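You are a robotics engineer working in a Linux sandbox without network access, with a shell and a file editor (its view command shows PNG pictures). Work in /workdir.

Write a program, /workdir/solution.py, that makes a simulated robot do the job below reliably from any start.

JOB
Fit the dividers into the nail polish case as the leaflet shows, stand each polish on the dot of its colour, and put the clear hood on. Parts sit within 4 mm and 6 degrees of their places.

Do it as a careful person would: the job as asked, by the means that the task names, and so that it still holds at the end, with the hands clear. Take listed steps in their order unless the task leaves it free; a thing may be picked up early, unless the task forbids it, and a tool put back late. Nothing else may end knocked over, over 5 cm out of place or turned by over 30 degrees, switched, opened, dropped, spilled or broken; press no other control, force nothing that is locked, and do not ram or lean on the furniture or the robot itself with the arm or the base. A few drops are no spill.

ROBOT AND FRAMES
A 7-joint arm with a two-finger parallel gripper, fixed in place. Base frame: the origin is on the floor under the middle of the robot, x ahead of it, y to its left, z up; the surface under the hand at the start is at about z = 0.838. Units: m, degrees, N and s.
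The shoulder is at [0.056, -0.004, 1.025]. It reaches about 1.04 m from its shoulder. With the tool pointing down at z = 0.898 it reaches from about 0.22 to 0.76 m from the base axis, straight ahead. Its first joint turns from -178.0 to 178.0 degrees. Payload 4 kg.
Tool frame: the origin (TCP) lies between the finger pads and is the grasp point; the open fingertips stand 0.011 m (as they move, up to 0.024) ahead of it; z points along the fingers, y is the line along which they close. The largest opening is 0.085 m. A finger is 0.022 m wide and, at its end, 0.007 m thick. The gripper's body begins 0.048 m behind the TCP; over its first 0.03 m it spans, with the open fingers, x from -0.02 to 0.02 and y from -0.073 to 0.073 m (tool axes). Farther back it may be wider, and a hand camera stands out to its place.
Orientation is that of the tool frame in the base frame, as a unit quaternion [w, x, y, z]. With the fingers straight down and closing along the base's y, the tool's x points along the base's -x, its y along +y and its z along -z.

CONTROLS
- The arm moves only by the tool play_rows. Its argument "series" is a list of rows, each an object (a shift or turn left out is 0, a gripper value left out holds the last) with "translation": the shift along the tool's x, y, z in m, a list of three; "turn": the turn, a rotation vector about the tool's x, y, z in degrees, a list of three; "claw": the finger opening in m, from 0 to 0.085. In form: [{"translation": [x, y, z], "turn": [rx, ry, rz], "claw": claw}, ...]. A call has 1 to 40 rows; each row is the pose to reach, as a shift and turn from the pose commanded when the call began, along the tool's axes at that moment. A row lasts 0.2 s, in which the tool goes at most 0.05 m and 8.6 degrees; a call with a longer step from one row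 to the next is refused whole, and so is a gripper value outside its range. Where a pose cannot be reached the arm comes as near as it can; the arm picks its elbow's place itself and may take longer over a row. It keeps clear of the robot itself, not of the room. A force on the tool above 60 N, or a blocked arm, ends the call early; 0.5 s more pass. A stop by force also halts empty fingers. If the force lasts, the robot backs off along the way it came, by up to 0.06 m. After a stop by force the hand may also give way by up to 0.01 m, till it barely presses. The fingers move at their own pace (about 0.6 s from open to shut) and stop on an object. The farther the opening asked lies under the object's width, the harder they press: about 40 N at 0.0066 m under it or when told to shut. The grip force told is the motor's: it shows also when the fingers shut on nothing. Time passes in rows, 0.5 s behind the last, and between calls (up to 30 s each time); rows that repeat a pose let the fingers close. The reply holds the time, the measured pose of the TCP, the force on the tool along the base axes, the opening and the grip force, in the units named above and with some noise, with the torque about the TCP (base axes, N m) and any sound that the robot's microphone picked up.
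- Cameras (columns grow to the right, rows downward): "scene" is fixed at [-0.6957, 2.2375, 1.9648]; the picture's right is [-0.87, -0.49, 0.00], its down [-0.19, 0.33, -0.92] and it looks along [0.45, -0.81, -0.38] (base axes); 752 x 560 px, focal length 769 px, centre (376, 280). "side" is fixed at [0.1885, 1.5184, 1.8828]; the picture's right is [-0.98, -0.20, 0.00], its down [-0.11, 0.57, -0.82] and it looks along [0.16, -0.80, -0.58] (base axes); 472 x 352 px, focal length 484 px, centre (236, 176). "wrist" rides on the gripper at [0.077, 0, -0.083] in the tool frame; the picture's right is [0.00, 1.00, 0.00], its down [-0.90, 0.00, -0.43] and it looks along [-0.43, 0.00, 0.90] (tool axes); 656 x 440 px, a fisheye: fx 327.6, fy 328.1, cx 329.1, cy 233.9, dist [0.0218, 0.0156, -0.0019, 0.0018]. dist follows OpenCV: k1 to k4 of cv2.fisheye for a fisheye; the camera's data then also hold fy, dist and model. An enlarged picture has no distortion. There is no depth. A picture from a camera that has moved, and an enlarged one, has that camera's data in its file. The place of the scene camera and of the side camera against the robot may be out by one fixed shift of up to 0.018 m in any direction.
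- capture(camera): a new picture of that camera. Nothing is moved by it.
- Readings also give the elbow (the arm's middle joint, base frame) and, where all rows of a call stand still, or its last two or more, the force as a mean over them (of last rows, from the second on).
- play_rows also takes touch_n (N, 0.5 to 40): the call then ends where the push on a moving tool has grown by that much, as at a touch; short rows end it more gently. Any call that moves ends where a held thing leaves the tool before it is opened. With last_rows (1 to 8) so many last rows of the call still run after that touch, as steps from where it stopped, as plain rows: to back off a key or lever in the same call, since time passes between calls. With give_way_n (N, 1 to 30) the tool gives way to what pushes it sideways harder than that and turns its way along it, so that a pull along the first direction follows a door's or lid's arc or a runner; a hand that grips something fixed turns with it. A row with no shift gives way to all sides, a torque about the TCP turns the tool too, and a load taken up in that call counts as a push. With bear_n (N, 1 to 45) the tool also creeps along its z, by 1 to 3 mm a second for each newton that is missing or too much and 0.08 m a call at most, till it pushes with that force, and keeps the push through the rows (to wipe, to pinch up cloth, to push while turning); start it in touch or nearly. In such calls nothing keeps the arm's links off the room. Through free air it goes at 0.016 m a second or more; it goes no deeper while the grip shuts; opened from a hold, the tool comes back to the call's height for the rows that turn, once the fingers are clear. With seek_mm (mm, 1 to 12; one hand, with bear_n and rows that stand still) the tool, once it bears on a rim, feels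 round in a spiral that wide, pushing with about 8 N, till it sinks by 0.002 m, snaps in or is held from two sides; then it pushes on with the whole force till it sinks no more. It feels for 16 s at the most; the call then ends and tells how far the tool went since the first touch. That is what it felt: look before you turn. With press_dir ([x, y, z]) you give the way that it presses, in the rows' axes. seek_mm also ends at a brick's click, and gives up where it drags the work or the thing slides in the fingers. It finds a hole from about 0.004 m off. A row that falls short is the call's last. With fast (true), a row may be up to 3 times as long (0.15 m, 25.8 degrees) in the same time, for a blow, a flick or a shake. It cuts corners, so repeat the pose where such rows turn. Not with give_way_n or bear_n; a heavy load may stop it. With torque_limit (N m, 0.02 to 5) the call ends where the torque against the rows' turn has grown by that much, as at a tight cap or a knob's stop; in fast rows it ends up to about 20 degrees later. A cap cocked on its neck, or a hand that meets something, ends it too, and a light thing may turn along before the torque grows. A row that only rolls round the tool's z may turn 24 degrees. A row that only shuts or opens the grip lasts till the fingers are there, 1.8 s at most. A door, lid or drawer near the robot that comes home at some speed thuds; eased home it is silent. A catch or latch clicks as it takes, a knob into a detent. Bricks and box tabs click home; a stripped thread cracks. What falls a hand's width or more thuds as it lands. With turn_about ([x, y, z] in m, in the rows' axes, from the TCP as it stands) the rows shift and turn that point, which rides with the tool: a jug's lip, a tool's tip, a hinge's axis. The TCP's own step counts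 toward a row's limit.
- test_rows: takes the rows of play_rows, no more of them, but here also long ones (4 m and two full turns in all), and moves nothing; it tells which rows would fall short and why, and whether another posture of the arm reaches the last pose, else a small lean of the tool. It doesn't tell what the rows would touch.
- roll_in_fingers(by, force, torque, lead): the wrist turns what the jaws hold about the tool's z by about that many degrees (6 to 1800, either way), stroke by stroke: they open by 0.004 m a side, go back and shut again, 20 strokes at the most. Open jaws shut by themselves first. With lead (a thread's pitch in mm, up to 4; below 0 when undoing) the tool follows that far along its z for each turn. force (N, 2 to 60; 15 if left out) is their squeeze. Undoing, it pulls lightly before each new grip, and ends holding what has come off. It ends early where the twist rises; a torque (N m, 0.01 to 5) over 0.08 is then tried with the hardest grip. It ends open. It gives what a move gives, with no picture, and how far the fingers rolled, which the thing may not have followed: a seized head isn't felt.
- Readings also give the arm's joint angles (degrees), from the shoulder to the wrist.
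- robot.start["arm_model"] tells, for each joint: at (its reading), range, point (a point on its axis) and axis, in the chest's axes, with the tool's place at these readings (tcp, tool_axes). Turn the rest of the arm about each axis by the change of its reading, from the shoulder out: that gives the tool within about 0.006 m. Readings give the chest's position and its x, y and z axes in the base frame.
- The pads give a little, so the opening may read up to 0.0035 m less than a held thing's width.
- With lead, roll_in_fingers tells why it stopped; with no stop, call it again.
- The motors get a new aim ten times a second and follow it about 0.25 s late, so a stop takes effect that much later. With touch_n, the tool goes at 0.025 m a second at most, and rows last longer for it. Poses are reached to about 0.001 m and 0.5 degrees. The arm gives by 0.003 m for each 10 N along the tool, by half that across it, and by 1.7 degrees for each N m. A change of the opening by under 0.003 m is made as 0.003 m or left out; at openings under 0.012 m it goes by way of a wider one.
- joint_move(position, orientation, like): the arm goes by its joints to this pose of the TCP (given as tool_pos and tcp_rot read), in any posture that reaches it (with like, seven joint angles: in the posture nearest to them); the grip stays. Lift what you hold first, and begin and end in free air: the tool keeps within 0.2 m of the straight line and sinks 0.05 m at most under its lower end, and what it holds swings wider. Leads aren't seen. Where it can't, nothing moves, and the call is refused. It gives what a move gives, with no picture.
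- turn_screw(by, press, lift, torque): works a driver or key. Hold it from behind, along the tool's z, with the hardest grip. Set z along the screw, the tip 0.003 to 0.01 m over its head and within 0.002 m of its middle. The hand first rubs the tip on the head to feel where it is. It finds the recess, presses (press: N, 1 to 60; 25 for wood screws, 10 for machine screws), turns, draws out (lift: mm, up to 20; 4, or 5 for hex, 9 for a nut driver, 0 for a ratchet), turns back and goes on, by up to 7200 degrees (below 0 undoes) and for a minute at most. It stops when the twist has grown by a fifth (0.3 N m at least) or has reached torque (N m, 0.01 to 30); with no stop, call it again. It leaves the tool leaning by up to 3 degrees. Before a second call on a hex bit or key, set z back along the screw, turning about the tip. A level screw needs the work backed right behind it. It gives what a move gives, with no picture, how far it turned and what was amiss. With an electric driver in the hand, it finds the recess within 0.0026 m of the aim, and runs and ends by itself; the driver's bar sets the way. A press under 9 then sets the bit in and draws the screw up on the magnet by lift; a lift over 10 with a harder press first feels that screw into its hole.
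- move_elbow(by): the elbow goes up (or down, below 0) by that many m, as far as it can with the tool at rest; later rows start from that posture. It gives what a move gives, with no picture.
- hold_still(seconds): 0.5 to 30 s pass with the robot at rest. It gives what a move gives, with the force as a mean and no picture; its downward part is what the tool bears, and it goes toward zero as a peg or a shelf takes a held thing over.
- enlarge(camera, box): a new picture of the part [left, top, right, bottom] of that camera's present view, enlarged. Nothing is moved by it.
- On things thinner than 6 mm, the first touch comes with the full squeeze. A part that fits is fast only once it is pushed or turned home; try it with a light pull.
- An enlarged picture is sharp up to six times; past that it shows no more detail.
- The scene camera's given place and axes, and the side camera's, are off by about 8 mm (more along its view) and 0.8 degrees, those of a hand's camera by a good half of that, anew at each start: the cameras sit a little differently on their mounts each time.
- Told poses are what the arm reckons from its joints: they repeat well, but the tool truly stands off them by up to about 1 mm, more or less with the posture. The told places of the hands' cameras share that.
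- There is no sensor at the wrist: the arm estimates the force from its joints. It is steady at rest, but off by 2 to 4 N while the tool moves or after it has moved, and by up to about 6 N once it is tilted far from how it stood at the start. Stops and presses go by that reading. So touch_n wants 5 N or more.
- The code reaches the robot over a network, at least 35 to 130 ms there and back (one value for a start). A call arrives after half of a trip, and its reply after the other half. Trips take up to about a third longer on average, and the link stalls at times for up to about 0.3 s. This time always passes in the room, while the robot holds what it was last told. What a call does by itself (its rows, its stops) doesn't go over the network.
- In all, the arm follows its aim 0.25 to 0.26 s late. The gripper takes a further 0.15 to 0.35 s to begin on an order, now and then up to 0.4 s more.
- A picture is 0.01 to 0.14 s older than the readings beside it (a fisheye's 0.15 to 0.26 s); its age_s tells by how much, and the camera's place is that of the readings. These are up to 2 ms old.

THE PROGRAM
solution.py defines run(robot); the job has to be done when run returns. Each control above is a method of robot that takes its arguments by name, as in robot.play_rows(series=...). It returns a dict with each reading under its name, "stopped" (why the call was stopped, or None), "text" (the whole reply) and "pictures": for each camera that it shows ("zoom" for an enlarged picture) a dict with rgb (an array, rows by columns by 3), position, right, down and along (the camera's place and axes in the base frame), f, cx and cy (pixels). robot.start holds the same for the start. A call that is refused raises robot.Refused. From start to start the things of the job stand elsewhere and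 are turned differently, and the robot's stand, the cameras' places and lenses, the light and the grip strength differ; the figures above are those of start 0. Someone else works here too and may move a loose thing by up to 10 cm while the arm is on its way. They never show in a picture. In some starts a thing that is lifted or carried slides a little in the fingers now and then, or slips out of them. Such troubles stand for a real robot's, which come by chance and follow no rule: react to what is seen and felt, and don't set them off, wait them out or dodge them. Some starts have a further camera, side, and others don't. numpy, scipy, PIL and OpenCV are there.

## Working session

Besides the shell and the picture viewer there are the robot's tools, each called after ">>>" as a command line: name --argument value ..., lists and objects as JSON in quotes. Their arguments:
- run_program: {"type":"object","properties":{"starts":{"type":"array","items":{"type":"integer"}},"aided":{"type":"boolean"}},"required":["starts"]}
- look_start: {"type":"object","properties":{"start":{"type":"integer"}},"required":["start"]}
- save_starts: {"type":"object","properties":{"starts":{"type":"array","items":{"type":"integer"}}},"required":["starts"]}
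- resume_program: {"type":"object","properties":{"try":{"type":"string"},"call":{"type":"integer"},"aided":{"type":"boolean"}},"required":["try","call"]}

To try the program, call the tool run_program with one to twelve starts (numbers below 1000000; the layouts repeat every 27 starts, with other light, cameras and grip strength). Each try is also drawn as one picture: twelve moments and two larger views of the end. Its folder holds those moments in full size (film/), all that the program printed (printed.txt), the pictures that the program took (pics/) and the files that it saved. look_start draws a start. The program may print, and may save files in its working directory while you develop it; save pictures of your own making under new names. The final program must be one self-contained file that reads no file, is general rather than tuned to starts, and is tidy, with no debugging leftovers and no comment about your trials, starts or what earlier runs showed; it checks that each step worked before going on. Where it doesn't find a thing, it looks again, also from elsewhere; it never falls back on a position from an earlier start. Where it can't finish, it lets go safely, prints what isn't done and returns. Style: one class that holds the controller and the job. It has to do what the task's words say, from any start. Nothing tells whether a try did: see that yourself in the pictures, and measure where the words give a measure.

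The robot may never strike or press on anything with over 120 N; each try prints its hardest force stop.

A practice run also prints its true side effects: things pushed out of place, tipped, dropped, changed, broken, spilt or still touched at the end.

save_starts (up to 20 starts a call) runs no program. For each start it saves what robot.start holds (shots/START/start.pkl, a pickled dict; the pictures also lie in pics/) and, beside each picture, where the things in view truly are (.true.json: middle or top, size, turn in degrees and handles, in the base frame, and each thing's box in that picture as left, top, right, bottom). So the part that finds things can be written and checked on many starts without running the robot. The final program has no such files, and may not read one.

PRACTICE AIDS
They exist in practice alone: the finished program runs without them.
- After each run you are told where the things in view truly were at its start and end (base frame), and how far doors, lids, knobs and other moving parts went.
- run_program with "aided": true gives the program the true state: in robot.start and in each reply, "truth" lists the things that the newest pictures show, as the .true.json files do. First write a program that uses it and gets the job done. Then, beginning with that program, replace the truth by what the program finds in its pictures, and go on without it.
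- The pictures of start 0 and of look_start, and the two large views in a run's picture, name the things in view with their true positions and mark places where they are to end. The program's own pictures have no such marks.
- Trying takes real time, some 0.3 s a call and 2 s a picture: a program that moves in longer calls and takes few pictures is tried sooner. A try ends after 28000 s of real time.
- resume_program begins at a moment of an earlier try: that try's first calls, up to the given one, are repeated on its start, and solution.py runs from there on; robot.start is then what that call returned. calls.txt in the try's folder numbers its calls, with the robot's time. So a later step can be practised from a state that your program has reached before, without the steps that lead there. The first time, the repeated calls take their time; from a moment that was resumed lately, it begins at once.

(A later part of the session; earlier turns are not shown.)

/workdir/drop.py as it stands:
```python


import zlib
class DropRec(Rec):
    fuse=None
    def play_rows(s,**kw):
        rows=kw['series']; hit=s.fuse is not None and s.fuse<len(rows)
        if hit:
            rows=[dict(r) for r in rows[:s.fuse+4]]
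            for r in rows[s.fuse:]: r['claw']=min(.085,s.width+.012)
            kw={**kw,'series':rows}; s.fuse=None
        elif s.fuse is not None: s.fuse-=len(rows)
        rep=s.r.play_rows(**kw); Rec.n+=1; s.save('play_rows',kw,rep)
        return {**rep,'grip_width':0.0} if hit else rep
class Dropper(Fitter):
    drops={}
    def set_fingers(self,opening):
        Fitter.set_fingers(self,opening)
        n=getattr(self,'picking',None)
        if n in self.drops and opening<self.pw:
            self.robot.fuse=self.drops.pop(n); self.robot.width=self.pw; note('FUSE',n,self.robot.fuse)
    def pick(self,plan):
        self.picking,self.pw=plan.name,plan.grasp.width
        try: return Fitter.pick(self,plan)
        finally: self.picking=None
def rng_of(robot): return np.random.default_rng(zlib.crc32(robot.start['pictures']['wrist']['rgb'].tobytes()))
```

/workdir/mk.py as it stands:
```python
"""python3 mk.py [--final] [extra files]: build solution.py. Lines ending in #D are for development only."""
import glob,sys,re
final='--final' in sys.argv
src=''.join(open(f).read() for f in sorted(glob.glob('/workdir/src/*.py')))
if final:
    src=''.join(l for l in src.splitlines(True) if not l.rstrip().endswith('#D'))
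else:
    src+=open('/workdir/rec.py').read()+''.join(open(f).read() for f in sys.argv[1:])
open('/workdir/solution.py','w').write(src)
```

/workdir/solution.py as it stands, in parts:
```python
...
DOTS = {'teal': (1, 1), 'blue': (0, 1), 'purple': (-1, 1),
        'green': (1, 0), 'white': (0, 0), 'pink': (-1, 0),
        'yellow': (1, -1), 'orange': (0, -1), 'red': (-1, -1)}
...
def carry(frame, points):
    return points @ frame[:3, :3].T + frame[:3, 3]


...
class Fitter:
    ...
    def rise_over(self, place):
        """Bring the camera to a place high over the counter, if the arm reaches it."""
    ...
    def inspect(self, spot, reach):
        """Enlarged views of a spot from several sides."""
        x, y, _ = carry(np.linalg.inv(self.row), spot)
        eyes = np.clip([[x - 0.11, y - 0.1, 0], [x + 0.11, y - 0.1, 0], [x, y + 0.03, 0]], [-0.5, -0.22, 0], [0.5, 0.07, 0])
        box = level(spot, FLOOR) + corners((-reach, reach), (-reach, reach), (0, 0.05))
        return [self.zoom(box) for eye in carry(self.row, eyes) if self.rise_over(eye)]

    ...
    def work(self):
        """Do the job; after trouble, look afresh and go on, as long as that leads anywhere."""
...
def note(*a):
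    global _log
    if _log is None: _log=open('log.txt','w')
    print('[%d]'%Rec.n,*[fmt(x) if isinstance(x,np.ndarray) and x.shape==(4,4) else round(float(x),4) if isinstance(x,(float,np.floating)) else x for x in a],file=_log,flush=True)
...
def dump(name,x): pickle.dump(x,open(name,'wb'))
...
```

```bash
cd /workdir && export OMP_NUM_THREADS=1 && cat > x4.py <<'EOF'
class Late(Dropper):
    hood_fuse=None
    def pick(self,plan):
        if plan.name=='hood' and plan.seats and self.hood_fuse is not None:
            self.drops['hood'],self.hood_fuse=self.hood_fuse,None
        try: return Dropper.pick(self,plan)
        finally: self.lastname=plan.name
    def back_off(self):
        Dropper.back_off(self)
        if self.lastname=='hood' and self.hood_fuse is None and 'hood' not in self.things:
            self.lastname=''
            self.rise_over(carry(self.row,np.array([.05,-.1,0.])))
            T=[t for t in self.robot.capture(camera='wrist')['truth'] if t['name']=='clear hood']
            if T: note('INSPECT',T[0]); dump('hood.pk',(self.things,self.seated)); self.inspect(np.array(T[0]['centre']),.12)
def run(robot):
    np.set_printoptions(suppress=True,linewidth=200)
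    rng=rng_of(robot); F=Late(DropRec(robot))
    names=list(rng.choice(list(DOTS),3,replace=False))
    F.drops={str(n):int(rng.integers(10,34)) for n in names}; F.hood_fuse=int(rng.integers(14,28))
    F.work()
EOF
python3 mk.py drop.py x4.py && python3 -c "import solution" && cp solution.py v/sol_025.py; grep -E "PLAN hood seat" -A8 runs/020_start105/log.txt | cut -c1-150
```

```text
[386] PLAN hood seat m23.9 e3.00 w24 lean 0>0 q7 24>-17 [0.   0.   0.09]
[386]   route 1.0 12
[387]    play 13 [ 503.2   10.9 1036.7] err [-0.3  0.4 -0.2] 0.3 F [-0.8, 0.3, -0.8] w 0.0643 0.1 q [ 8 19  9 85 -3 76 28]  
[388] again hood 0.6375 1.0 d[0.  0.5 0.1] r[-0.  -0.   0.2] [502.8  10.6 838.2] yaw 131.3 tilt [-0.  0.]
[389]    play 3 [ 502.8   10.6 1018.8] err [-0.   0.7 -0.6] 0.2 F [1.3, -1.4, -1.4] w 0.0384 0.1 q [ 8 20  9 88 -3 73 28]  
[390]    play 16 [502.8  10.6 946.8] err [0.5 0.4 0.1] 0.2 F [0.1, -1.0, -0.8] w 0.0384 0.2 q [ 9 24 10 96 -5 61 30]  
[391]    play 3 [503.   10.7 946.8] err [0.4 0.4 0.1] 0.2 F [-0.6, -0.7, 0.8] w 0.024 38.1 q [ 9 24 10 96 -5 61 30]  
[392] LOST hood [503.3  10.4 966.9] yaw 26.3 tilt [-0.2 -0.2] stopped in row 6: the held thing left the tool; the commanded pose is now the measured o
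[392] TROUBLE the hood part slipped out of the fingers
--
[435] PLAN hood seat m23.9 e3.00 w24 lean 0>0 q7 24>-17 [0.   0.   0.09]
[435]   route 1.0 12
[436]    play 13 [ 500.7   12.  1036.3] err [-0.8 -0.1 -0.1] 0.2 F [0.2, 0.3, -1.3] w 0.064 0.0 q [ 24  20  32  86 -11  77  35]  
[437] again hood 0.5351 1.0 d[-0.4  0.4  0.1] r[-0.   0.   0.1] [500.8  11.4 837.7] yaw 131.5 tilt [-0.  -0.1]
[438]    play 3 [ 500.7   11.4 1018.3] err [-0.4 -0.7  0.4] 0.2 F [1.2, -1.5, -1.5] w 0.0379 0.0 q [ 24  21  32  89 -11  74  36]  
[439]    play 16 [500.7  11.4 946.3] err [-0.2 -0.5  0.1] 0.3 F [-0.1, 0.0, -1.0] w 0.0379 0.1 q [ 23  25  31  97 -14  62  39]  
[440]    play 3 [500.6  11.3 946.3] err [-0.1 -0.2  0.3] 0.2 F [0.0, 0.2, -0.9] w 0.024 38.0 q [ 23  25  31  97 -14  62  39]  
[441]    play 6 [500.6  11.2 966.4] err [-0.4 -0.2  0.3] 0.2 F [-0.1, 0.7, -3.3] w 0.024 38.5 q [ 23  24  32  95 -13  65  38]  
[442]    play 6 [ 500.7   11.4 1036.3] err [-0.4 -0.3  0.1] 0.4 F [-1.0, -0.8, -3.6] w 0.024 38.2 q [ 25  20  34  86 -11  77  36]  
```

>>> run_program --starts '[145,146,147,149,151,155,156,157]' --aided true

```text
start 145: the program ran to its end; ended at 1065 s after 560 calls; force stops 0; side effects: none; picture: runs/025_start145/film.png
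truly, at the start (base frame, m): nail polish case middle [0.459, 0.389, 0.861], turned -45.0 degrees; long grey divider middle [0.564, 0.276, 0.863], turned 32.0 degrees; short brown divider middle [0.604, 0.211, 0.863], turned 32.0 degrees; long grey divider middle [0.584, 0.244, 0.863], turned 32.0 degrees; short brown divider middle [0.624, 0.179, 0.863], turned 32.0 degrees; blue nail polish middle [0.316, 0.637, 0.882], turned -54.0 degrees; yellow nail polish middle [0.215, 0.545, 0.882], turned -134.0 degrees; pink nail polish middle [0.226, 0.719, 0.882], turned -16.0 degrees; teal nail polish middle [0.391, 0.554, 0.882], turned 77.0 degrees; red nail polish middle [0.351, 0.439, 0.882], turned 75.0 degrees; white nail polish middle [0.277, 0.526, 0.882], turned 102.0 degrees; purple nail polish middle [0.262, 0.6, 0.882], turned 18.0 degrees; orange nail polish middle [0.371, 0.492, 0.882], turned -45.0 degrees; green nail polish middle [0.322, 0.559, 0.882], turned 142.0 degrees; clear hood middle [0.677, 0.094, 0.898], turned -58.0 degrees; polish board middle [0.283, 0.573, 0.842], turned -45.0 degrees
truly, at the end (base frame, m): nail polish case middle [0.459, 0.389, 0.861], turned -45.0 degrees; long grey divider middle [0.473, 0.403, 0.867], turned -45.0 degrees; short brown divider middle [0.476, 0.373, 0.867], turned 45.0 degrees; long grey divider middle [0.445, 0.375, 0.867], turned -45.0 degrees; short brown divider middle [0.443, 0.405, 0.867], turned 45.0 degrees; blue nail polish middle [0.488, 0.418, 0.886], turned -127.0 degrees; yellow nail polish middle [0.463, 0.328, 0.886], turned -163.0 degrees; pink nail polish middle [0.427, 0.421, 0.886], turned -135.0 degrees; teal nail polish middle [0.518, 0.385, 0.886], turned 120.0 degrees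; red nail polish middle [0.398, 0.395, 0.886], turned 60.0 degrees; white nail polish middle [0.459, 0.389, 0.886], turned 71.0 degrees; purple nail polish middle [0.455, 0.451, 0.886], turned 33.0 degrees; orange nail polish middle [0.431, 0.36, 0.886], turned -47.0 degrees; green nail polish middle [0.492, 0.356, 0.886], turned -11.0 degrees; clear hood middle [0.461, 0.39, 0.902], turned -45.0 degrees; straightener jaw middle [0.651, 0.48, 0.886], turned to 8.0 degrees (shut 0.0, open 8.0)
truly, parts that move: wax warmer dial turns from 0 (shut) to 180 (open) degrees: 0 at the start, 0 to 0 on the way, 0 at the end; straightener jaw turns from 0 (shut) to 8 (open) degrees: 8 at the start, 8 to 8 on the way, 8 at the end; steamer nozzle turns from 0 (shut) to 30 (open) degrees: -0 at the start, -0 to -0 on the way, -0 at the end; make-up mirror head turns from 0 (shut) to 25 (open) degrees: 0 at the start, 0 to 0 on the way, 0 at the end; facial steamer power button slides from 0 (shut) to 2 (open) mm: -0 at the start, -0 to -0 on the way, -0 at the end
Trouble: the teal part slipped out of the fingers
Trouble: the green part slipped out of the fingers
Trouble: the orange part slipped out of the fingers
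Trouble: the hood part slipped out of the fingers
The case is assembled.

start 146: the program ran to its end; ended at 2100 s after 945 calls; force stops 0; side effects: straightener was pushed out of place; picture: runs/025_start146/film.png
truly, at the start (base frame, m): nail polish case middle [0.389, 0.46, 0.861], turned -45.0 degrees; long grey divider middle [0.478, 0.329, 0.863], turned 51.0 degrees; short brown divider middle [0.536, 0.281, 0.863], turned 51.0 degrees; long grey divider middle [0.507, 0.305, 0.863], turned 51.0 degrees; short brown divider middle [0.566, 0.257, 0.863], turned 51.0 degrees; blue nail polish middle [0.003, 0.647, 0.852], turned 132.0 degrees; yellow nail polish middle [0.242, 0.525, 0.882], turned 40.0 degrees; pink nail polish middle [0.149, 0.596, 0.882], turned -141.0 degrees; teal nail polish middle [0.116, 0.652, 0.882], turned -57.0 degrees; red nail polish middle [0.255, 0.586, 0.882], turned -129.0 degrees; white nail polish middle [0.281, 0.641, 0.882], turned -115.0 degrees; purple nail polish middle [0.257, 0.696, 0.882], turned 131.0 degrees; orange nail polish middle [0.329, 0.576, 0.882], turned -135.0 degrees; green nail polish middle [0.151, 0.728, 0.882], turned 165.0 degrees; clear hood middle [0.643, 0.193, 0.898], turned -39.0 degrees; polish board middle [0.212, 0.644, 0.842], turned -45.0 degrees
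truly, at the end (base frame, m): nail polish case middle [0.388, 0.459, 0.861], turned -46.0 degrees; long grey divider middle [0.402, 0.472, 0.867], turned 135.0 degrees; short brown divider middle [0.403, 0.442, 0.867], turned 45.0 degrees; long grey divider middle [0.374, 0.444, 0.867], turned 134.0 degrees; short brown divider middle [0.371, 0.475, 0.867], turned 45.0 degrees; blue nail polish middle [0.417, 0.486, 0.886], turned -70.0 degrees; yellow nail polish middle [0.392, 0.397, 0.886], turned 10.0 degrees; pink nail polish middle [0.355, 0.492, 0.886], turned -171.0 degrees; teal nail polish middle [0.448, 0.453, 0.886], turned -118.0 degrees; red nail polish middle [0.328, 0.464, 0.886], turned -165.0 degrees; white nail polish middle [0.388, 0.459, 0.886], turned -108.0 degrees; purple nail polish middle [0.384, 0.52, 0.886], turned 103.0 degrees; orange nail polish middle [0.36, 0.431, 0.886], turned -165.0 degrees; green nail polish middle [0.42, 0.427, 0.886], turned 135.0 degrees; clear hood middle [0.385, 0.459, 0.902], turned -46.0 degrees; straightener jaw middle [0.545, 0.592, 0.886], turned to 8.0 degrees (shut 0.0, open 8.0)
truly, parts that move: wax warmer dial turns from 0 (shut) to 180 (open) degrees: 0 at the start, 0 to 0 on the way, 0 at the end; straightener jaw turns from 0 (shut) to 8 (open) degrees: 8 at the start, 7.8 to 8 on the way, 8 at the end; steamer nozzle turns from 0 (shut) to 30 (open) degrees: -0 at the start, -0 to -0 on the way, -0 at the end; make-up mirror head turns from 0 (shut) to 25 (open) degrees: 0 at the start, 0 to 0 on the way, 0 at the end; nail drawer slides from 0 (shut) to 360 (open) mm: 0 at the start, 0 to 0 on the way, 0 at the end; facial steamer power button slides from 0 (shut) to 2 (open) mm: -0 at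 the start, -0 to -0 on the way, -0 at the end; hair straightener switch slides from 0 (shut) to 10 (open) mm: 0 at the start, 0 to 0 on the way, 0 at the end
Trouble: the white part slipped out of the fingers
Trouble: the pink part slipped out of the fingers
Trouble: the red part slipped out of the fingers
Trouble: the hood part slipped out of the fingers
Trouble: the teal part slipped out of the fingers
Trouble: the hand has no room to take the teal part
Trouble: the fingers missed the teal part
Not done: teal, blue, purple, green, white, yellow, orange, red, hood

start 147: the program ran to its end; ended at 1986 s after 1002 calls; force stops 0; side effects: none; picture: runs/025_start147/film.png
truly, at the start (base frame, m): nail polish case middle [0.524, -0.012, 0.861], turned -91.0 degrees; long grey divider middle [0.61, -0.182, 0.863], turned 4.0 degrees; short brown divider middle [0.616, -0.257, 0.863], turned 4.0 degrees; long grey divider middle [0.613, -0.22, 0.863], turned 4.0 degrees; short brown divider middle [0.619, -0.295, 0.863], turned 4.0 degrees; blue nail polish middle [0.629, 0.184, 0.882], turned -161.0 degrees; yellow nail polish middle [0.491, 0.388, 0.882], turned -118.0 degrees; pink nail polish middle [0.636, 0.262, 0.882], turned 38.0 degrees; teal nail polish middle [0.536, 0.289, 0.882], turned 9.0 degrees; red nail polish middle [0.562, 0.153, 0.882], turned 30.0 degrees; white nail polish middle [0.564, 0.345, 0.882], turned -120.0 degrees; purple nail polish middle [0.559, 0.209, 0.882], turned 99.0 degrees; orange nail polish middle [0.398, 0.209, 0.852], turned -91.0 degrees; green nail polish middle [0.615, 0.345, 0.882], turned -90.0 degrees; clear hood middle [0.627, -0.395, 0.898], turned -86.0 degrees
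truly, at the end (base frame, m): nail polish case middle [0.524, -0.011, 0.861], turned -91.0 degrees; long grey divider middle [0.545, -0.012, 0.867], turned -91.0 degrees; short brown divider middle [0.525, -0.035, 0.867], turned -1.0 degrees; long grey divider middle [0.505, -0.011, 0.867], turned -91.0 degrees; short brown divider middle [0.525, 0.012, 0.867], turned -1.0 degrees; blue nail polish middle [0.565, -0.012, 0.886], turned -69.0 degrees; yellow nail polish middle [0.485, -0.057, 0.886], turned -45.0 degrees; pink nail polish middle [0.526, 0.035, 0.886], turned -83.0 degrees; teal nail polish middle [0.564, -0.058, 0.886], turned -22.0 degrees; red nail polish middle [0.485, 0.035, 0.886], turned 48.0 degrees; white nail polish middle [0.526, -0.011, 0.886], turned -140.0 degrees; purple nail polish middle [0.566, 0.034, 0.886], turned 67.0 degrees; orange nail polish middle [0.485, -0.01, 0.886], turned -48.0 degrees; green nail polish middle [0.523, -0.057, 0.886], turned -5.0 degrees; clear hood middle [0.524, -0.011, 0.902], turned -90.0 degrees; straightener jaw middle [0.746, -0.071, 0.886], turned to 8.0 degrees (shut 0.0, open 8.0)
truly, parts that move: wax warmer dial turns from 0 (shut) to 180 (open) degrees: 0 at the start, 0 to 0 on the way, 0 at the end; straightener jaw turns from 0 (shut) to 8 (open) degrees: 8 at the start, 5.2 to 8 on the way, 8 at the end; steamer nozzle turns from 0 (shut) to 30 (open) degrees: -0 at the start, -0 to -0 on the way, -0 at the end; make-up mirror head turns from 0 (shut) to 25 (open) degrees: 0 at the start, 0 to 0 on the way, 0 at the end; facial steamer power button slides from 0 (shut) to 2 (open) mm: -0 at the start, -0 to -0 on the way, -0 at the end; nail drawer slides from 0 (shut) to 360 (open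) mm: 0 at the start, 0 to 0 on the way, 0 at the end; hair straightener switch slides from 0 (shut) to 10 (open) mm: 0 at the start, 0 to 0 on the way, 0 at the end
Trouble: the blue part slipped out of the fingers
Trouble: the green part slipped out of the fingers
Trouble: the white part slipped out of the fingers
Trouble: the red part slipped out of the fingers
Trouble: the hood part slipped out of the fingers
Trouble: the teal part is not in sight
Trouble: the hand has no room to take the teal part
Trouble: the fingers missed the teal part
Not done: teal, blue, purple, green, white, pink, yellow, orange, red, hood

start 149: the program ran to its end; ended at 534 s after 272 calls; force stops 0; side effects: none; picture: runs/025_start149/film.png
truly, at the start (base frame, m): nail polish case middle [0.46, 0.341, 0.861], turned -41.0 degrees; long grey divider middle [0.553, 0.263, 0.863], turned 44.0 degrees; short brown divider middle [0.606, 0.208, 0.863], turned 44.0 degrees; long grey divider middle [0.579, 0.236, 0.863], turned 44.0 degrees; short brown divider middle [0.632, 0.181, 0.863], turned 44.0 degrees; blue nail polish middle [0.157, 0.634, 0.882], turned -50.0 degrees; yellow nail polish middle [0.196, 0.588, 0.882], turned -50.0 degrees; pink nail polish middle [0.232, 0.529, 0.882], turned -16.0 degrees; teal nail polish middle [0.306, 0.456, 0.882], turned -74.0 degrees; red nail polish middle [0.319, 0.646, 0.882], turned 177.0 degrees; white nail polish middle [0.294, 0.565, 0.882], turned -23.0 degrees; purple nail polish middle [0.243, 0.616, 0.882], turned 171.0 degrees; orange nail polish middle [0.375, 0.567, 0.882], turned 85.0 degrees; green nail polish middle [0.24, 0.704, 0.882], turned 148.0 degrees; clear hood middle [0.702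, 0.109, 0.898], turned -46.0 degrees; polish board middle [0.279, 0.579, 0.842], turned -50.0 degrees
truly, at the end (base frame, m): nail polish case middle [0.46, 0.341, 0.861], turned -41.0 degrees; long grey divider middle [0.473, 0.357, 0.867], turned -41.0 degrees; short brown divider middle [0.478, 0.326, 0.867], turned 49.0 degrees; long grey divider middle [0.447, 0.326, 0.867], turned -41.0 degrees; short brown divider middle [0.443, 0.357, 0.867], turned 49.0 degrees; blue nail polish middle [0.157, 0.634, 0.882], turned -50.0 degrees; yellow nail polish middle [0.196, 0.588, 0.882], turned -50.0 degrees; pink nail polish middle [0.232, 0.529, 0.882], turned -16.0 degrees; teal nail polish middle [0.42, 0.134, 0.852], turned -163.0 degrees; red nail polish middle [0.319, 0.646, 0.882], turned 177.0 degrees; white nail polish middle [0.294, 0.565, 0.882], turned -23.0 degrees; purple nail polish middle [0.243, 0.616, 0.882], turned 171.0 degrees; orange nail polish middle [0.375, 0.567, 0.882], turned 85.0 degrees; green nail polish middle [0.24, 0.704, 0.882], turned 148.0 degrees; clear hood middle [0.537, -0.013, 0.89], turned -46.0 degrees; divider board middle [0.648, 0.164, 0.848], turned -46.0 degrees
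truly, parts that move: wax warmer dial turns from 0 (shut) to 180 (open) degrees: 0 at the start, 0 to 0 on the way, 0 at the end; straightener jaw turns from 0 (shut) to 8 (open) degrees: 8 at the start, 8 to 8 on the way, 8 at the end; steamer nozzle turns from 0 (shut) to 30 (open) degrees: -0 at the start, -0 to -0 on the way, -0 at the end; make-up mirror head turns from 0 (shut) to 25 (open) degrees: 0 at the start, 0 to 0 on the way, 0 at the end
Trouble: the teal part slipped out of the fingers
Trouble: there is no place for the teal part
Trouble: there is no place for the teal part
Trouble: there is no place for the teal part
Not done: teal, blue, purple, green, white, pink, yellow, orange, red, hood

start 151: the program ran to its end; ended at 995 s after 524 calls; force stops 0; side effects: np yellow broken; picture: runs/025_start151/film.png
truly, at the start (base frame, m): nail polish case middle [0.389, 0.46, 0.861], turned -45.0 degrees; long grey divider middle [0.549, 0.368, 0.863], turned 42.0 degrees; short brown divider middle [0.6, 0.312, 0.863], turned 42.0 degrees; long grey divider middle [0.575, 0.34, 0.863], turned 42.0 degrees; short brown divider middle [0.626, 0.284, 0.863], turned 42.0 degrees; blue nail polish middle [0.074, 0.693, 0.882], turned 122.0 degrees; yellow nail polish middle [0.111, 0.657, 0.882], turned 163.0 degrees; pink nail polish middle [0.218, 0.613, 0.882], turned 140.0 degrees; teal nail polish middle [0.328, 0.602, 0.882], turned -170.0 degrees; red nail polish middle [0.26, 0.585, 0.882], turned 130.0 degrees; white nail polish middle [0.17, 0.636, 0.882], turned 53.0 degrees; purple nail polish middle [0.161, 0.486, 0.852], turned -46.0 degrees; orange nail polish middle [0.254, 0.681, 0.882], turned -140.0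 degrees; green nail polish middle [0.16, 0.791, 0.882], turned 146.0 degrees; clear hood middle [0.693, 0.21, 0.898], turned -48.0 degrees; divider board middle [0.641, 0.268, 0.848], turned -48.0 degrees
truly, at the end (base frame, m): nail polish case middle [0.389, 0.46, 0.861], turned -45.0 degrees; long grey divider middle [0.403, 0.474, 0.867], turned 135.0 degrees; short brown divider middle [0.406, 0.443, 0.867], turned 45.0 degrees; long grey divider middle [0.375, 0.446, 0.867], turned 135.0 degrees; short brown divider middle [0.373, 0.476, 0.867], turned 45.0 degrees; blue nail polish middle [0.417, 0.489, 0.886], turned 170.0 degrees; yellow nail polish middle [50.212, -39.519, -59.999], turned -47.0 degrees; pink nail polish middle [0.356, 0.493, 0.886], turned 109.0 degrees; teal nail polish middle [0.449, 0.456, 0.886], turned -156.0 degrees; red nail polish middle [0.26, 0.585, 0.882], turned 130.0 degrees; white nail polish middle [0.388, 0.46, 0.886], turned 23.0 degrees; purple nail polish middle [0.385, 0.52, 0.886], turned 133.0 degrees; orange nail polish middle [0.254, 0.681, 0.882], turned -140.0 degrees; green nail polish middle [0.421, 0.427, 0.886], turned 57.0 degrees; clear hood middle [0.478, 0.131, 0.89], turned -48.0 degrees; perfume bottle middle [0.706, 0.587, 1.288], turned -43.0 degrees
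truly, parts that move: straightener jaw turns from 0 (shut) to 8 (open) degrees: 8 at the start, 8 to 8 on the way, 8 at the end; wax warmer dial turns from 0 (shut) to 180 (open) degrees: 0 at the start, 0 to 0 on the way, 0 at the end; steamer nozzle turns from 0 (shut) to 30 (open) degrees: -0 at the start, -0 to -0 on the way, -0 at the end; make-up mirror head turns from 0 (shut) to 25 (open) degrees: 0 at the start, 0 to 0 on the way, 0 at the end; nail drawer slides from 0 (shut) to 360 (open) mm: 0 at the start, 0 to 0 on the way, 0 at the end; facial steamer power button slides from 0 (shut) to 2 (open) mm: -0 at the start, -0 to -0 on the way, -0 at the end
Trouble: the blue part slipped out of the fingers
Trouble: the purple part slipped out of the fingers
Trouble: the yellow part slipped out of the fingers
Trouble: the yellow part is not in sight
Trouble: the yellow part is not in sight
Trouble: the yellow part is not in sight
Not done: yellow, orange, red, hood

start 155: the program ran to its end; ended at 794 s after 420 calls; force stops 0; side effects: np purple broken; picture: runs/025_start155/film.png
truly, at the start (base frame, m): nail polish case middle [0.443, 0.382, 0.861], turned -41.0 degrees; long grey divider middle [0.556, 0.269, 0.863], turned 49.0 degrees; short brown divider middle [0.614, 0.219, 0.863], turned 49.0 degrees; long grey divider middle [0.585, 0.244, 0.863], turned 49.0 degrees; short brown divider middle [0.642, 0.194, 0.863], turned 49.0 degrees; blue nail polish middle [0.14, 0.611, 0.882], turned -43.0 degrees; yellow nail polish middle [0.25, 0.59, 0.882], turned 81.0 degrees; pink nail polish middle [0.408, 0.544, 0.882], turned 143.0 degrees; teal nail polish middle [0.272, 0.489, 0.882], turned -43.0 degrees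; red nail polish middle [0.323, 0.632, 0.882], turned 99.0 degrees; white nail polish middle [0.175, 0.575, 0.882], turned 120.0 degrees; purple nail polish middle [0.347, 0.574, 0.882], turned 125.0 degrees; orange nail polish middle [0.32, 0.44, 0.882], turned 108.0 degrees; green nail polish middle [0.315, 0.528, 0.882], turned 121.0 degrees; clear hood middle [0.718, 0.129, 0.898], turned -41.0 degrees
truly, at the end (base frame, m): nail polish case middle [0.443, 0.382, 0.861], turned -41.0 degrees; long grey divider middle [0.456, 0.397, 0.867], turned -41.0 degrees; short brown divider middle [0.46, 0.366, 0.867], turned 49.0 degrees; long grey divider middle [0.429, 0.367, 0.867], turned -41.0 degrees; short brown divider middle [0.425, 0.397, 0.867], turned 49.0 degrees; blue nail polish middle [0.469, 0.411, 0.886], turned -40.0 degrees; yellow nail polish middle [0.25, 0.59, 0.882], turned 81.0 degrees; pink nail polish middle [0.408, 0.544, 0.882], turned 143.0 degrees; teal nail polish middle [0.504, 0.38, 0.886], turned -84.0 degrees; red nail polish middle [0.323, 0.632, 0.882], turned 99.0 degrees; white nail polish middle [0.175, 0.575, 0.882], turned 120.0 degrees; purple nail polish middle [53.789, -43.129, -59.969], turned -60.0 degrees; orange nail polish middle [0.321, 0.441, 0.882], turned 107.0 degrees; green nail polish middle [0.315, 0.528, 0.882], turned 121.0 degrees; clear hood middle [0.575, -0.028, 0.89], turned -41.0 degrees; divider board middle [0.658, 0.181, 0.848], turned -41.0 degrees
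truly, parts that move: wax warmer dial turns from 0 (shut) to 180 (open) degrees: 0 at the start, 0 to 0 on the way, 0 at the end; straightener jaw turns from 0 (shut) to 8 (open) degrees: 8 at the start, 8 to 8 on the way, 8 at the end; steamer nozzle turns from 0 (shut) to 30 (open) degrees: -0 at the start, -0 to -0 on the way, -0 at the end; make-up mirror head turns from 0 (shut) to 25 (open) degrees: 0 at the start, 0 to 0 on the way, 0 at the end
Trouble: the blue part slipped out of the fingers
Trouble: the purple part slipped out of the fingers
Trouble: the purple part is not in sight
Trouble: the purple part is not in sight
Trouble: the purple part is not in sight
Not done: purple, green, white, pink, yellow, orange, red, hood

start 156: the program ran to its end; ended at 2047 s after 984 calls; force stops 0; side effects: straightener was pushed out of place; picture: runs/025_start156/film.png
truly, at the start (base frame, m): nail polish case middle [0.401, 0.385, 0.861], turned -36.0 degrees; long grey divider middle [0.518, 0.299, 0.863], turned 48.0 degrees; short brown divider middle [0.575, 0.248, 0.863], turned 48.0 degrees; long grey divider middle [0.547, 0.274, 0.863], turned 48.0 degrees; short brown divider middle [0.603, 0.223, 0.863], turned 48.0 degrees; blue nail polish middle [0.121, 0.652, 0.882], turned -45.0 degrees; yellow nail polish middle [0.367, 0.605, 0.882], turned -33.0 degrees; pink nail polish middle [0.23, 0.552, 0.882], turned 56.0 degrees; teal nail polish middle [0.248, 0.411, 0.852], turned 130.0 degrees; red nail polish middle [0.228, 0.667, 0.882], turned 114.0 degrees; white nail polish middle [0.255, 0.606, 0.882], turned 1.0 degrees; purple nail polish middle [0.333, 0.555, 0.882], turned -113.0 degrees; orange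 nail polish middle [0.295, 0.645, 0.882], turned 60.0 degrees; green nail polish middle [0.195, 0.618, 0.882], turned -130.0 degrees; clear hood middle [0.677, 0.156, 0.898], turned -42.0 degrees; divider board middle [0.619, 0.208, 0.848], turned -42.0 degrees
truly, at the end (base frame, m): nail polish case middle [0.4, 0.385, 0.861], turned -36.0 degrees; long grey divider middle [0.412, 0.401, 0.867], turned -36.0 degrees; short brown divider middle [0.419, 0.372, 0.867], turned 54.0 degrees; long grey divider middle [0.389, 0.368, 0.867], turned -36.0 degrees; short brown divider middle [0.382, 0.398, 0.867], turned 54.0 degrees; blue nail polish middle [0.431, 0.414, 0.888], turned 65.0 degrees; yellow nail polish middle [0.414, 0.327, 0.886], turned 97.0 degrees; pink nail polish middle [0.352, 0.417, 0.886], turned -59.0 degrees; teal nail polish middle [0.456, 0.392, 0.886], turned 89.0 degrees; red nail polish middle [0.327, 0.384, 0.886], turned 78.0 degrees; white nail polish middle [0.406, 0.384, 0.887], turned -25.0 degrees; purple nail polish middle [0.39, 0.444, 0.886], turned -162.0 degrees; orange nail polish middle [0.379, 0.347, 0.886], turned 42.0 degrees; green nail polish middle [0.437, 0.359, 0.886], turned -165.0 degrees; clear hood middle [0.445, 0.321, 0.924], turned -44.0 degrees; hair straightener switch middle [0.611, 0.481, 0.846], slid to 0.0 (shut 0.0, open 0.01)
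truly, parts that move: wax warmer dial turns from 0 (shut) to 180 (open) degrees: 0 at the start, 0 to 0 on the way, 0 at the end; straightener jaw turns from 0 (shut) to 8 (open) degrees: 8 at the start, 5.2 to 8 on the way, 8 at the end; steamer nozzle turns from 0 (shut) to 30 (open) degrees: -0 at the start, -0 to -0 on the way, -0 at the end; make-up mirror head turns from 0 (shut) to 25 (open) degrees: 0 at the start, 0 to 0 on the way, 0 at the end; hair straightener switch slides from 0 (shut) to 10 (open) mm: 0 at the start, 0 to 0 on the way, 0 at the end
Trouble: the teal part slipped out of the fingers
Trouble: the white part slipped out of the fingers
Trouble: the pink part slipped out of the fingers
Trouble: the hood part slipped out of the fingers
Trouble: the fingers missed the teal part
Trouble: the teal part slipped out of the fingers
Trouble: the fingers missed the teal part
Not done: teal, blue, purple, green, white, pink, yellow, orange, red, hood

start 157: the program ran to its end; ended at 1098 s after 587 calls; force stops 0; side effects: none; picture: runs/025_start157/film.png
truly, at the start (base frame, m): nail polish case middle [0.55, -0.15, 0.861], turned -90.0 degrees; long grey divider middle [0.533, -0.285, 0.863], turned 3.0 degrees; short brown divider middle [0.537, -0.361, 0.863], turned 3.0 degrees; long grey divider middle [0.535, -0.323, 0.863], turned 3.0 degrees; short brown divider middle [0.54, -0.399, 0.863], turned 3.0 degrees; blue nail polish middle [0.47, 0.101, 0.882], turned 129.0 degrees; yellow nail polish middle [0.461, 0.234, 0.882], turned -151.0 degrees; pink nail polish middle [0.542, 0.068, 0.882], turned -151.0 degrees; teal nail polish middle [0.473, 0.039, 0.882], turned -87.0 degrees; red nail polish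 middle [0.607, 0.016, 0.882], turned -110.0 degrees; white nail polish middle [0.516, 0.17, 0.882], turned -46.0 degrees; purple nail polish middle [0.596, 0.144, 0.882], turned 153.0 degrees; orange nail polish middle [0.551, -0.033, 0.882], turned 107.0 degrees; green nail polish middle [0.607, 0.209, 0.882], turned -166.0 degrees; clear hood middle [0.545, -0.499, 0.898], turned -87.0 degrees; polish board middle [0.528, 0.102, 0.842], turned -87.0 degrees
truly, at the end (base frame, m): nail polish case middle [0.55, -0.15, 0.861], turned -90.0 degrees; long grey divider middle [0.57, -0.15, 0.867], turned -90.0 degrees; short brown divider middle [0.55, -0.174, 0.867], turned 0.0 degrees; long grey divider middle [0.531, -0.15, 0.867], turned -90.0 degrees; short brown divider middle [0.55, -0.126, 0.867], turned 0.0 degrees; blue nail polish middle [0.591, -0.149, 0.886], turned 54.0 degrees; yellow nail polish middle [0.511, -0.195, 0.886], turned -121.0 degrees; pink nail polish middle [0.551, -0.104, 0.886], turned 163.0 degrees; teal nail polish middle [0.59, -0.196, 0.886], turned -147.0 degrees; red nail polish middle [0.51, -0.104, 0.886], turned -11.0 degrees; white nail polish middle [0.551, -0.148, 0.886], turned -31.0 degrees; purple nail polish middle [0.591, -0.104, 0.886], turned 3.0 degrees; orange nail polish middle [0.51, -0.15, 0.886], turned 76.0 degrees; green nail polish middle [0.55, -0.197, 0.886], turned -76.0 degrees; clear hood middle [0.549, -0.149, 0.902], turned -90.0 degrees; straightener jaw middle [0.75, -0.221, 0.886], turned to 8.0 degrees (shut 0.0, open 8.0)
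truly, parts that move: steamer nozzle turns from 0 (shut) to 30 (open) degrees: -0 at the start, -0 to -0 on the way, -0 at the end; wax warmer dial turns from 0 (shut) to 180 (open) degrees: 0 at the start, 0 to 0 on the way, 0 at the end; straightener jaw turns from 0 (shut) to 8 (open) degrees: 8 at the start, 8 to 8 on the way, 8 at the end; make-up mirror head turns from 0 (shut) to 25 (open) degrees: 0 at the start, 0 to 0 on the way, 0 at the end; facial steamer power button slides from 0 (shut) to 2 (open) mm: -0 at the start, -0 to -0 on the way, -0 at the end
Trouble: the purple part slipped out of the fingers
Trouble: the white part slipped out of the fingers
Trouble: the red part slipped out of the fingers
Trouble: the hood part slipped out of the fingers
The case is assembled.
```

```bash
cd /workdir; cat > ls.sh <<'EOF'
#!/bin/bash
# ls.sh run startpattern n : short log
grep -vE '^\[[0-9]+\]    (play|straighten)|route|candidate|inspected|case again|search case' runs/$1/log.txt | awk "/$2/{f=1} f" | sed 's/ tilt \[[^]]*\]//g; s/ d\[[^]]*\] r\[[^]]*\]//; s/array//g; s/  */ /g' | cut -c1-${4:-120} | head -${3:-40}
EOF
chmod +x ls.sh; ./ls.sh 025_start149 LOST 22; grep -E '^\[2[0-9][0-9]\] ' runs/025_start149/log.txt | tail -22 | cut -c1-170 | head -14; for s in 146 147 156; do echo == $s; ./ls.sh 025_start$s "LOST hood" 400 | grep -vE 'again (blue|purple|green|white|pink|yellow|orange|red)|SEAT' | head -36; done
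```

```text
[155] LOST teal [ 495.9 322.7 1011.9] yaw 33.6 None
[155] TROUBLE the teal part slipped out of the fingers 
[193] hood 0.6796 [537.7 -12.9 837.6] yaw 134.1
[199] PLAN teal [410.9 163.3 852.7] yaw -162.8 m15.4 e2.35 w29 lean 0>0 q7 85>84 [0. 0. 0.09]
[201] again teal 0.747 0.7727 [480.5 130.7 852.7] yaw -169.9
[208] in hand teal 0.4788 [411.2 163.5 945. ] yaw 140.7
[211] lowered 0.0125
[212] TROUBLE there is no place for the teal part 
[216] in hand teal 0.3707 [480.8 130.7 941.9] yaw 29.9
[219] lowered 0.0125
[222] in hand teal 0.4505 [410.3 163.6 943.4] yaw 98.4
[225] lowered 0.0138
[229] in hand teal 0.5067 [430.5 101. 940.2] yaw 131.8
[232] lowered 0.0124
[233] TROUBLE there is no place for the teal part 
[238] in hand teal 0.3362 [480.3 130.8 943. ] yaw 158.8
[241] lowered 0.0134
[244] in hand teal 0.4149 [410.7 162.9 944.4] yaw 109.4
[247] lowered 0.015
[251] in hand teal 0.5049 [430.4 101.9 942.9] yaw -103.8
[254] lowered 0.0151
[255] TROUBLE there is no place for the teal part 
[254] lowered 0.0151
[255]    play 9 [425.2 116.5 952.1] err [-0.1 -0.1  0.1] 0.2 F [-2.3, 1.4, 0.2] w 0.0297 37.4 q [ 41  17  30 107  -9  59 -80]  
[255] TROUBLE there is no place for the teal part 
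[257]    play 7 [ 425.2  116.5 1020. ] err [-0.1  0.3  0.6] 0.2 F [-0.2, -1.2, -0.9] w 0.0297 37.5 q [ 42  13  30  98  -6  71 -84]  
[257]   route 1.0 29
[258]    play 24 [476.4 115.7 960.3] err [ 0.   0.  -0.6] 0.5 F [-1.2, 0.5, -0.2] w 0.0297 37.3 q [16 22  2 96 -1 62 65]  
[259]    play 6 [483.4 115.3 952.1] err [-0.2 -0.1 -0.5] 0.2 F [-2.6, -0.6, 1.8] w 0.0297 37.6 q [12 23 -3 96  1 61 84]  
[260] in hand teal 0.3449 d[-0.1  0.  -0.2] r[ 0. -0. -0.] [480.4 130.5 942.4] yaw 143.9 tilt [56.4  9.9]
[261]    play 3 [483.3 115.4 933.9] err [-0.1 -0.5 -0.1] 0.2 F [-2.0, -1.1, -0.5] w 0.0297 37.6 q [12 24 -3 98  1 58 84]  
[262]    play 13 [483.3 115.4 876.9] err [0.2 0.3 0.7] 0.2 F [-2.0, -0.5, 0.7] w 0.0297 37.4 q [ 12  29  -3 102   1  49  84]  
[263]    play 12 [483.3 115.4 854.9] err [ 0.2  0.2 22.6] 0.2 F [-1.4, -1.3, 0.8] w 0.0297 37.6 q [ 12  29  -3 102   2  49  84] stopped in row 3: the force on the tool ch
[263] lowered 0.0156
[264]    play 9 [483.3 115.4 951.9] err [-0.2 -0.3  0.2] 0.2 F [-2.1, -1.1, 0.2] w 0.0297 37.8 q [12 23 -4 96  1 61 84]  
[264]   route 1.0 6
== 146
[514] LOST hood [ 389.2 460.3 1049.7] yaw 30.0 None
[514] TROUBLE the hood part slipped out of the fingers 
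[518] INSPECT {'name': 'clear hood', 'centre': [0.386, 0.46, 0.902], 'size': [0.151, 0.133, 0.104], 'yaw': -45.0, 'tilt'
[560] again teal 0.4357 0.2223 [448.6 454.6 850. ] yaw -45.2
[560] hood 0.5544 [386.1 460.6 848.3] yaw 134.7
[574] refused
[617] stray teal [(0.0, ([-0.076, 0.378, 0.918])), (0.22, ([0.542, 0.592, 0.886])), (0.12, ([0.672, 0.446, 0.887]))]
[623] near teal [0.531 0.604 0.89 ] 0.3236 [493.2 640.8 900.1] yaw 30.0
[623] stray blue [(0.0, ([-0.07 , 0.384, 0.917])), (0.0, ([0.449, 0.455, 0.85 ])), (0.0, ([ 0.392, -0.027, 0.947]))]
[629] near blue [0.386 0.463 0.85 ] 0.0 [448.6 455.2 850. ] yaw -45.2
[635] near blue [0.511 0.342 0.838] 0.0833 [417. 463.4 964. ] yaw 118.6
[635] PLAN teal [212.2 386.1 852.7] yaw -124.1 m5.4 e0.46 w29 lean 40>11 q7 35>58 [-0.063 -0.044 0.092]
[637] again teal 0.3437 0.285 [493.3 642. 899.9] yaw -135.2
[637] PLAN teal [246.2 369.1 852.7] yaw 56.0 m4.2 e0.59 w29 lean 42>25 q7 -153>117 [-0.078 -0.021 0.089]
[640] again teal 0.3702 0.386 [492.6 641.5 898.9] yaw -134.5
[645] LOST teal [414.9 605.2 998.6] yaw -60.4 stopped in row 8: the held thing left the tool; the commanded pose is now 
[645] TROUBLE the teal part slipped out of the fingers 
[686] hood 0.5601 [386. 460.2 848. ] yaw 134.6
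[694] refused
[714] refused
[721] rise_over the arm fell short
[722] rise_over the arm fell short
[723] rise_over the arm fell short
[724] rise_over the arm fell short
[725] rise_over the arm fell short
[726] rise_over the arm fell short
[727] rise_over the arm fell short
[728] rise_over the arm fell short
[729] rise_over the arm fell short
[729] stray blue [(0.0, ([-0.068, 0.383, 0.933])), (0.0, ([0.449, 0.455, 0.85 ])), (0.0, ([ 0.336, -0.007, 0.961]))]
[730] rise_over the arm fell short
[735] near blue [0.388 0.46 0.85 ] 0.0 [448.9 454.9 850. ] yaw -45.1
[741] near blue [0.511 0.342 0.838] 0.0 [373.9 473.4 919.6] yaw 78.5
[741] stray purple [(0.0, ([-0.075, 0.371, 0.969])), (0.0, ([0.449, 0.455, 0.85 ])), (0.0, ([ 0.336, -0.007, 0.961]))]
[747] near purple [0.388 0.46 0.85 ] 0.0 [448.7 454.9 850. ] yaw -45.1
[753] near purple [0.511 0.342 0.838] 0.0 [400.5 463.6 933.9] yaw 103.1
== 147
[591] LOST hood [ 525.4 -12.1 1039. ] yaw -31.1 None
[591] TROUBLE the hood part slipped out of the fingers 
[595] INSPECT {'name': 'clear hood', 'centre': [0.524, -0.011, 0.902], 'size': [0.151, 0.133, 0.104], 'yaw': -90.0, 'til
[643] again teal 0.4253 0.2135 [564.5 -57.9 850. ] yaw -90.3
[643] hood 0.3694 [525.6 -9.7 842. ] yaw 90.0
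[710] stray teal [(0.0, ([0.406, 0.076, 0.952])), (0.07, ([ 0.706, -0.084, 0.925])), (0.13, ([ 0.741, -0.168, 0.903]))]
[716] near teal [ 0.743 -0.151 0.9 ] 0.1494 [751.8 -74.5 883.6] yaw 146.4
[722] near teal [ 0.531 -0.012 0.85 ] 0.0 [564.7 -58. 850. ] yaw -90.3
[728] near teal [ 0.551 -0.182 0.838] 0.0 [430. -62.4 930.5] yaw -46.4
[728] stray blue [(0.0, ([0.418, 0.081, 0.91 ])), (0.0, ([ 0.565, -0.058, 0.85 ])), (0.0, ([ 0.423, -0.086, 0.913]))]
[734] near blue [ 0.531 -0.012 0.85 ] 0.0 [564.9 -58.2 850. ] yaw -90.3
[740] near blue [ 0.551 -0.182 0.838] 0.0 [428.6 -78.7 912.8] yaw -78.8
[740] TROUBLE the teal part is not in sight 
[787] hood 0.4268 [525.4 -9.6 841.6] yaw 90.0
[843] stray teal [(0.0, ([0.404, 0.059, 0.947])), (0.06, ([ 0.716, -0.086, 0.926])), (0.14, ([ 0.742, -0.179, 0.899]))]
[849] near teal [ 0.744 -0.163 0.896] 0.2027 [753.1 -93.5 877.6] yaw -167.8
[849] stray blue [(0.0, ([0.422, 0.073, 0.915])), (0.0, ([ 0.565, -0.058, 0.85 ])), (0.0, ([ 0.386, -0.078, 0.91 ]))]
[855] near blue [ 0.525 -0.012 0.85 ] 0.0 [565. -58.4 850. ] yaw -91.1
[861] near blue [ 0.551 -0.182 0.838] 0.0 [432. -82.8 918.2] yaw 9.1
[861] PLAN teal [ 430.9 -239.7 852.7] yaw -7.7 m7.8 e0.73 w29 lean 49>21 q7 -21>-38 [-0.06 -0.068 0.079]
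[863] again teal 0.2848 0.2649 [752.6 -93.7 877.6] yaw 4.0
[869] near teal [ 0.752 -0.077 0.882] 0.2342 [745.8 -13.7 909.5] yaw 170.6
[869] TROUBLE the hand has no room to take the teal part 
[910] hood 0.4538 [525.5 -9.8 842.4] yaw 90.0
[976] stray teal [(0.0, ([0.403, 0.073, 0.916])), (0.11, ([ 0.73 , -0.078, 0.912])), (0.14, ([ 0.737, -0.102, 0.916]))]
[982] near teal [ 0.743 -0.113 0.904] 0.2376 [752.1 3.5 894.2] yaw -10.9
[982] stray blue [(0.0, ([0.419, 0.083, 0.923])), (0.0, ([ 0.565, -0.058, 0.85 ])), (0.0, ([ 0.389, -0.084, 0.911]))]
[988] near blue [ 0.525 -0.011 0.85 ] 0.0 [565. -58.3 850. ] yaw -91.1
[994] near blue [ 0.551 -0.182 0.838] 0.0 [428.4 -84.5 913.9] yaw -93.0
[994] PLAN teal [ 550.9 -131.7 838. ] yaw 177.2 m6.6 e0.33 w16 lean 42>65 q7 -33>141 [-0.057 -0.055 0.09 ]
[996] again teal 0.324 0.3691 [751.1 3.5 893.4] yaw 178.9
[1000] TROUBLE the fingers missed the teal part 
== 156
[538] LOST hood [ 399.2 384.9 1050.6] yaw 24.0 None
[538] TROUBLE the hood part slipped out of the fingers 
[542] INSPECT {'name': 'clear hood', 'centre': [0.448, 0.325, 0.924], 'size': [0.151, 0.133, 0.104], 'yaw': -40.0, 'tilt
[590] again teal 0.3232 0.1689 [459.8 389.6 850. ] yaw -35.8
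[590] hood 0.2012 [448.7 323.8 844.3] yaw 140.8
[604] refused
[617] refused
[624] rise_over the arm fell short
[659] stray teal [(0.0, ([-0.022, 0.358, 0.962])), (0.2, ([0.573, 0.551, 0.905])), (0.0, ([ 0.388, -0.074, 0.932]))]
[665] near teal [0.563 0.565 0.904] 0.2764 [528.1 605.3 899. ] yaw -114.3
[665] stray blue [(0.12, ([0.426, 0.416, 0.874])), (0.2, ([0.424, 0.422, 0.85 ])), (0.0, ([ 0.394, -0.063, 0.931]))]
[671] near blue [0.426 0.42 0.867] 0.2036 [425.5 417.7 850.5] yaw -53.3
[671] PLAN teal seat m10.0 e0.56 w16 lean 33>80 q7 -72>138 [-0.025 -0.06 0.101]
[673] again teal 0.4223 0.2968 [529. 605.1 898.4] yaw -136.3
[673] PLAN teal [155.1 445.4 852.7] yaw -127.8 m7.3 e0.62 w29 lean 35>11 q7 53>47 [-0.058 -0.038 0.098]
[676] again teal 0.3602 0.2898 [529.3 605.5 898.6] yaw -135.4
[680] TROUBLE the fingers missed the teal part 
[721] hood 0.1521 [453.2 322. 844.6] yaw 135.1
[735] refused
[738] refused
[749] refused
[756] rise_over the arm fell short
[770] refused
[793] stray teal [(0.0, ([-0.057, 0.361, 0.939])), (0.2, ([0.584, 0.562, 0.884])), (0.06, ([0.679, 0.374, 0.929]))]
[799] near teal [0.572 0.573 0.889] 0.2772 [530. 605.7 891.1] yaw 172.2
[799] stray blue [(0.1, ([0.405, 0.422, 0.949])), (0.1, ([0.426, 0.414, 0.869])), (0.0, ([ 0.381, -0.074, 0.925]))]
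[805] near blue [0.406 0.421 0.932] 0.0981 [432.3 416.1 923.4] yaw 30.8
[811] near blue [0.4 0.385 0.85 ] 0.1757 [428.9 416.7 851.6] yaw -36.9
[817] near blue [0.555 0.3 0.838] 0.0 [434.3 418.5 936.3] yaw 15.8
[817] PLAN teal seat m16.8 e1.15 w16 lean 41>60 q7 -41>131 [-0.027 -0.074 0.091]
[819] again teal 0.3054 0.3633 [530.7 607. 892.8] yaw -143.8
[825] near teal [0.54 0.593 0.895] 0.262 [527.7 603.8 900.3] yaw -127.2
[825] PLAN teal seat m16.7 e1.23 w16 lean 44>60 q7 -31>131 [-0.019 -0.081 0.086]
[827] again teal 0.2713 0.2544 [528.1 603.3 899.6] yaw -140.0
[833] near teal [0.539 0.591 0.902] 0.2558 [574.5 552.5 903.7] yaw 51.7
[833] PLAN teal seat m15.3 e1.05 w16 lean 42>70 q7 -143>-15 [-0.079 -0.011 0.089]
```

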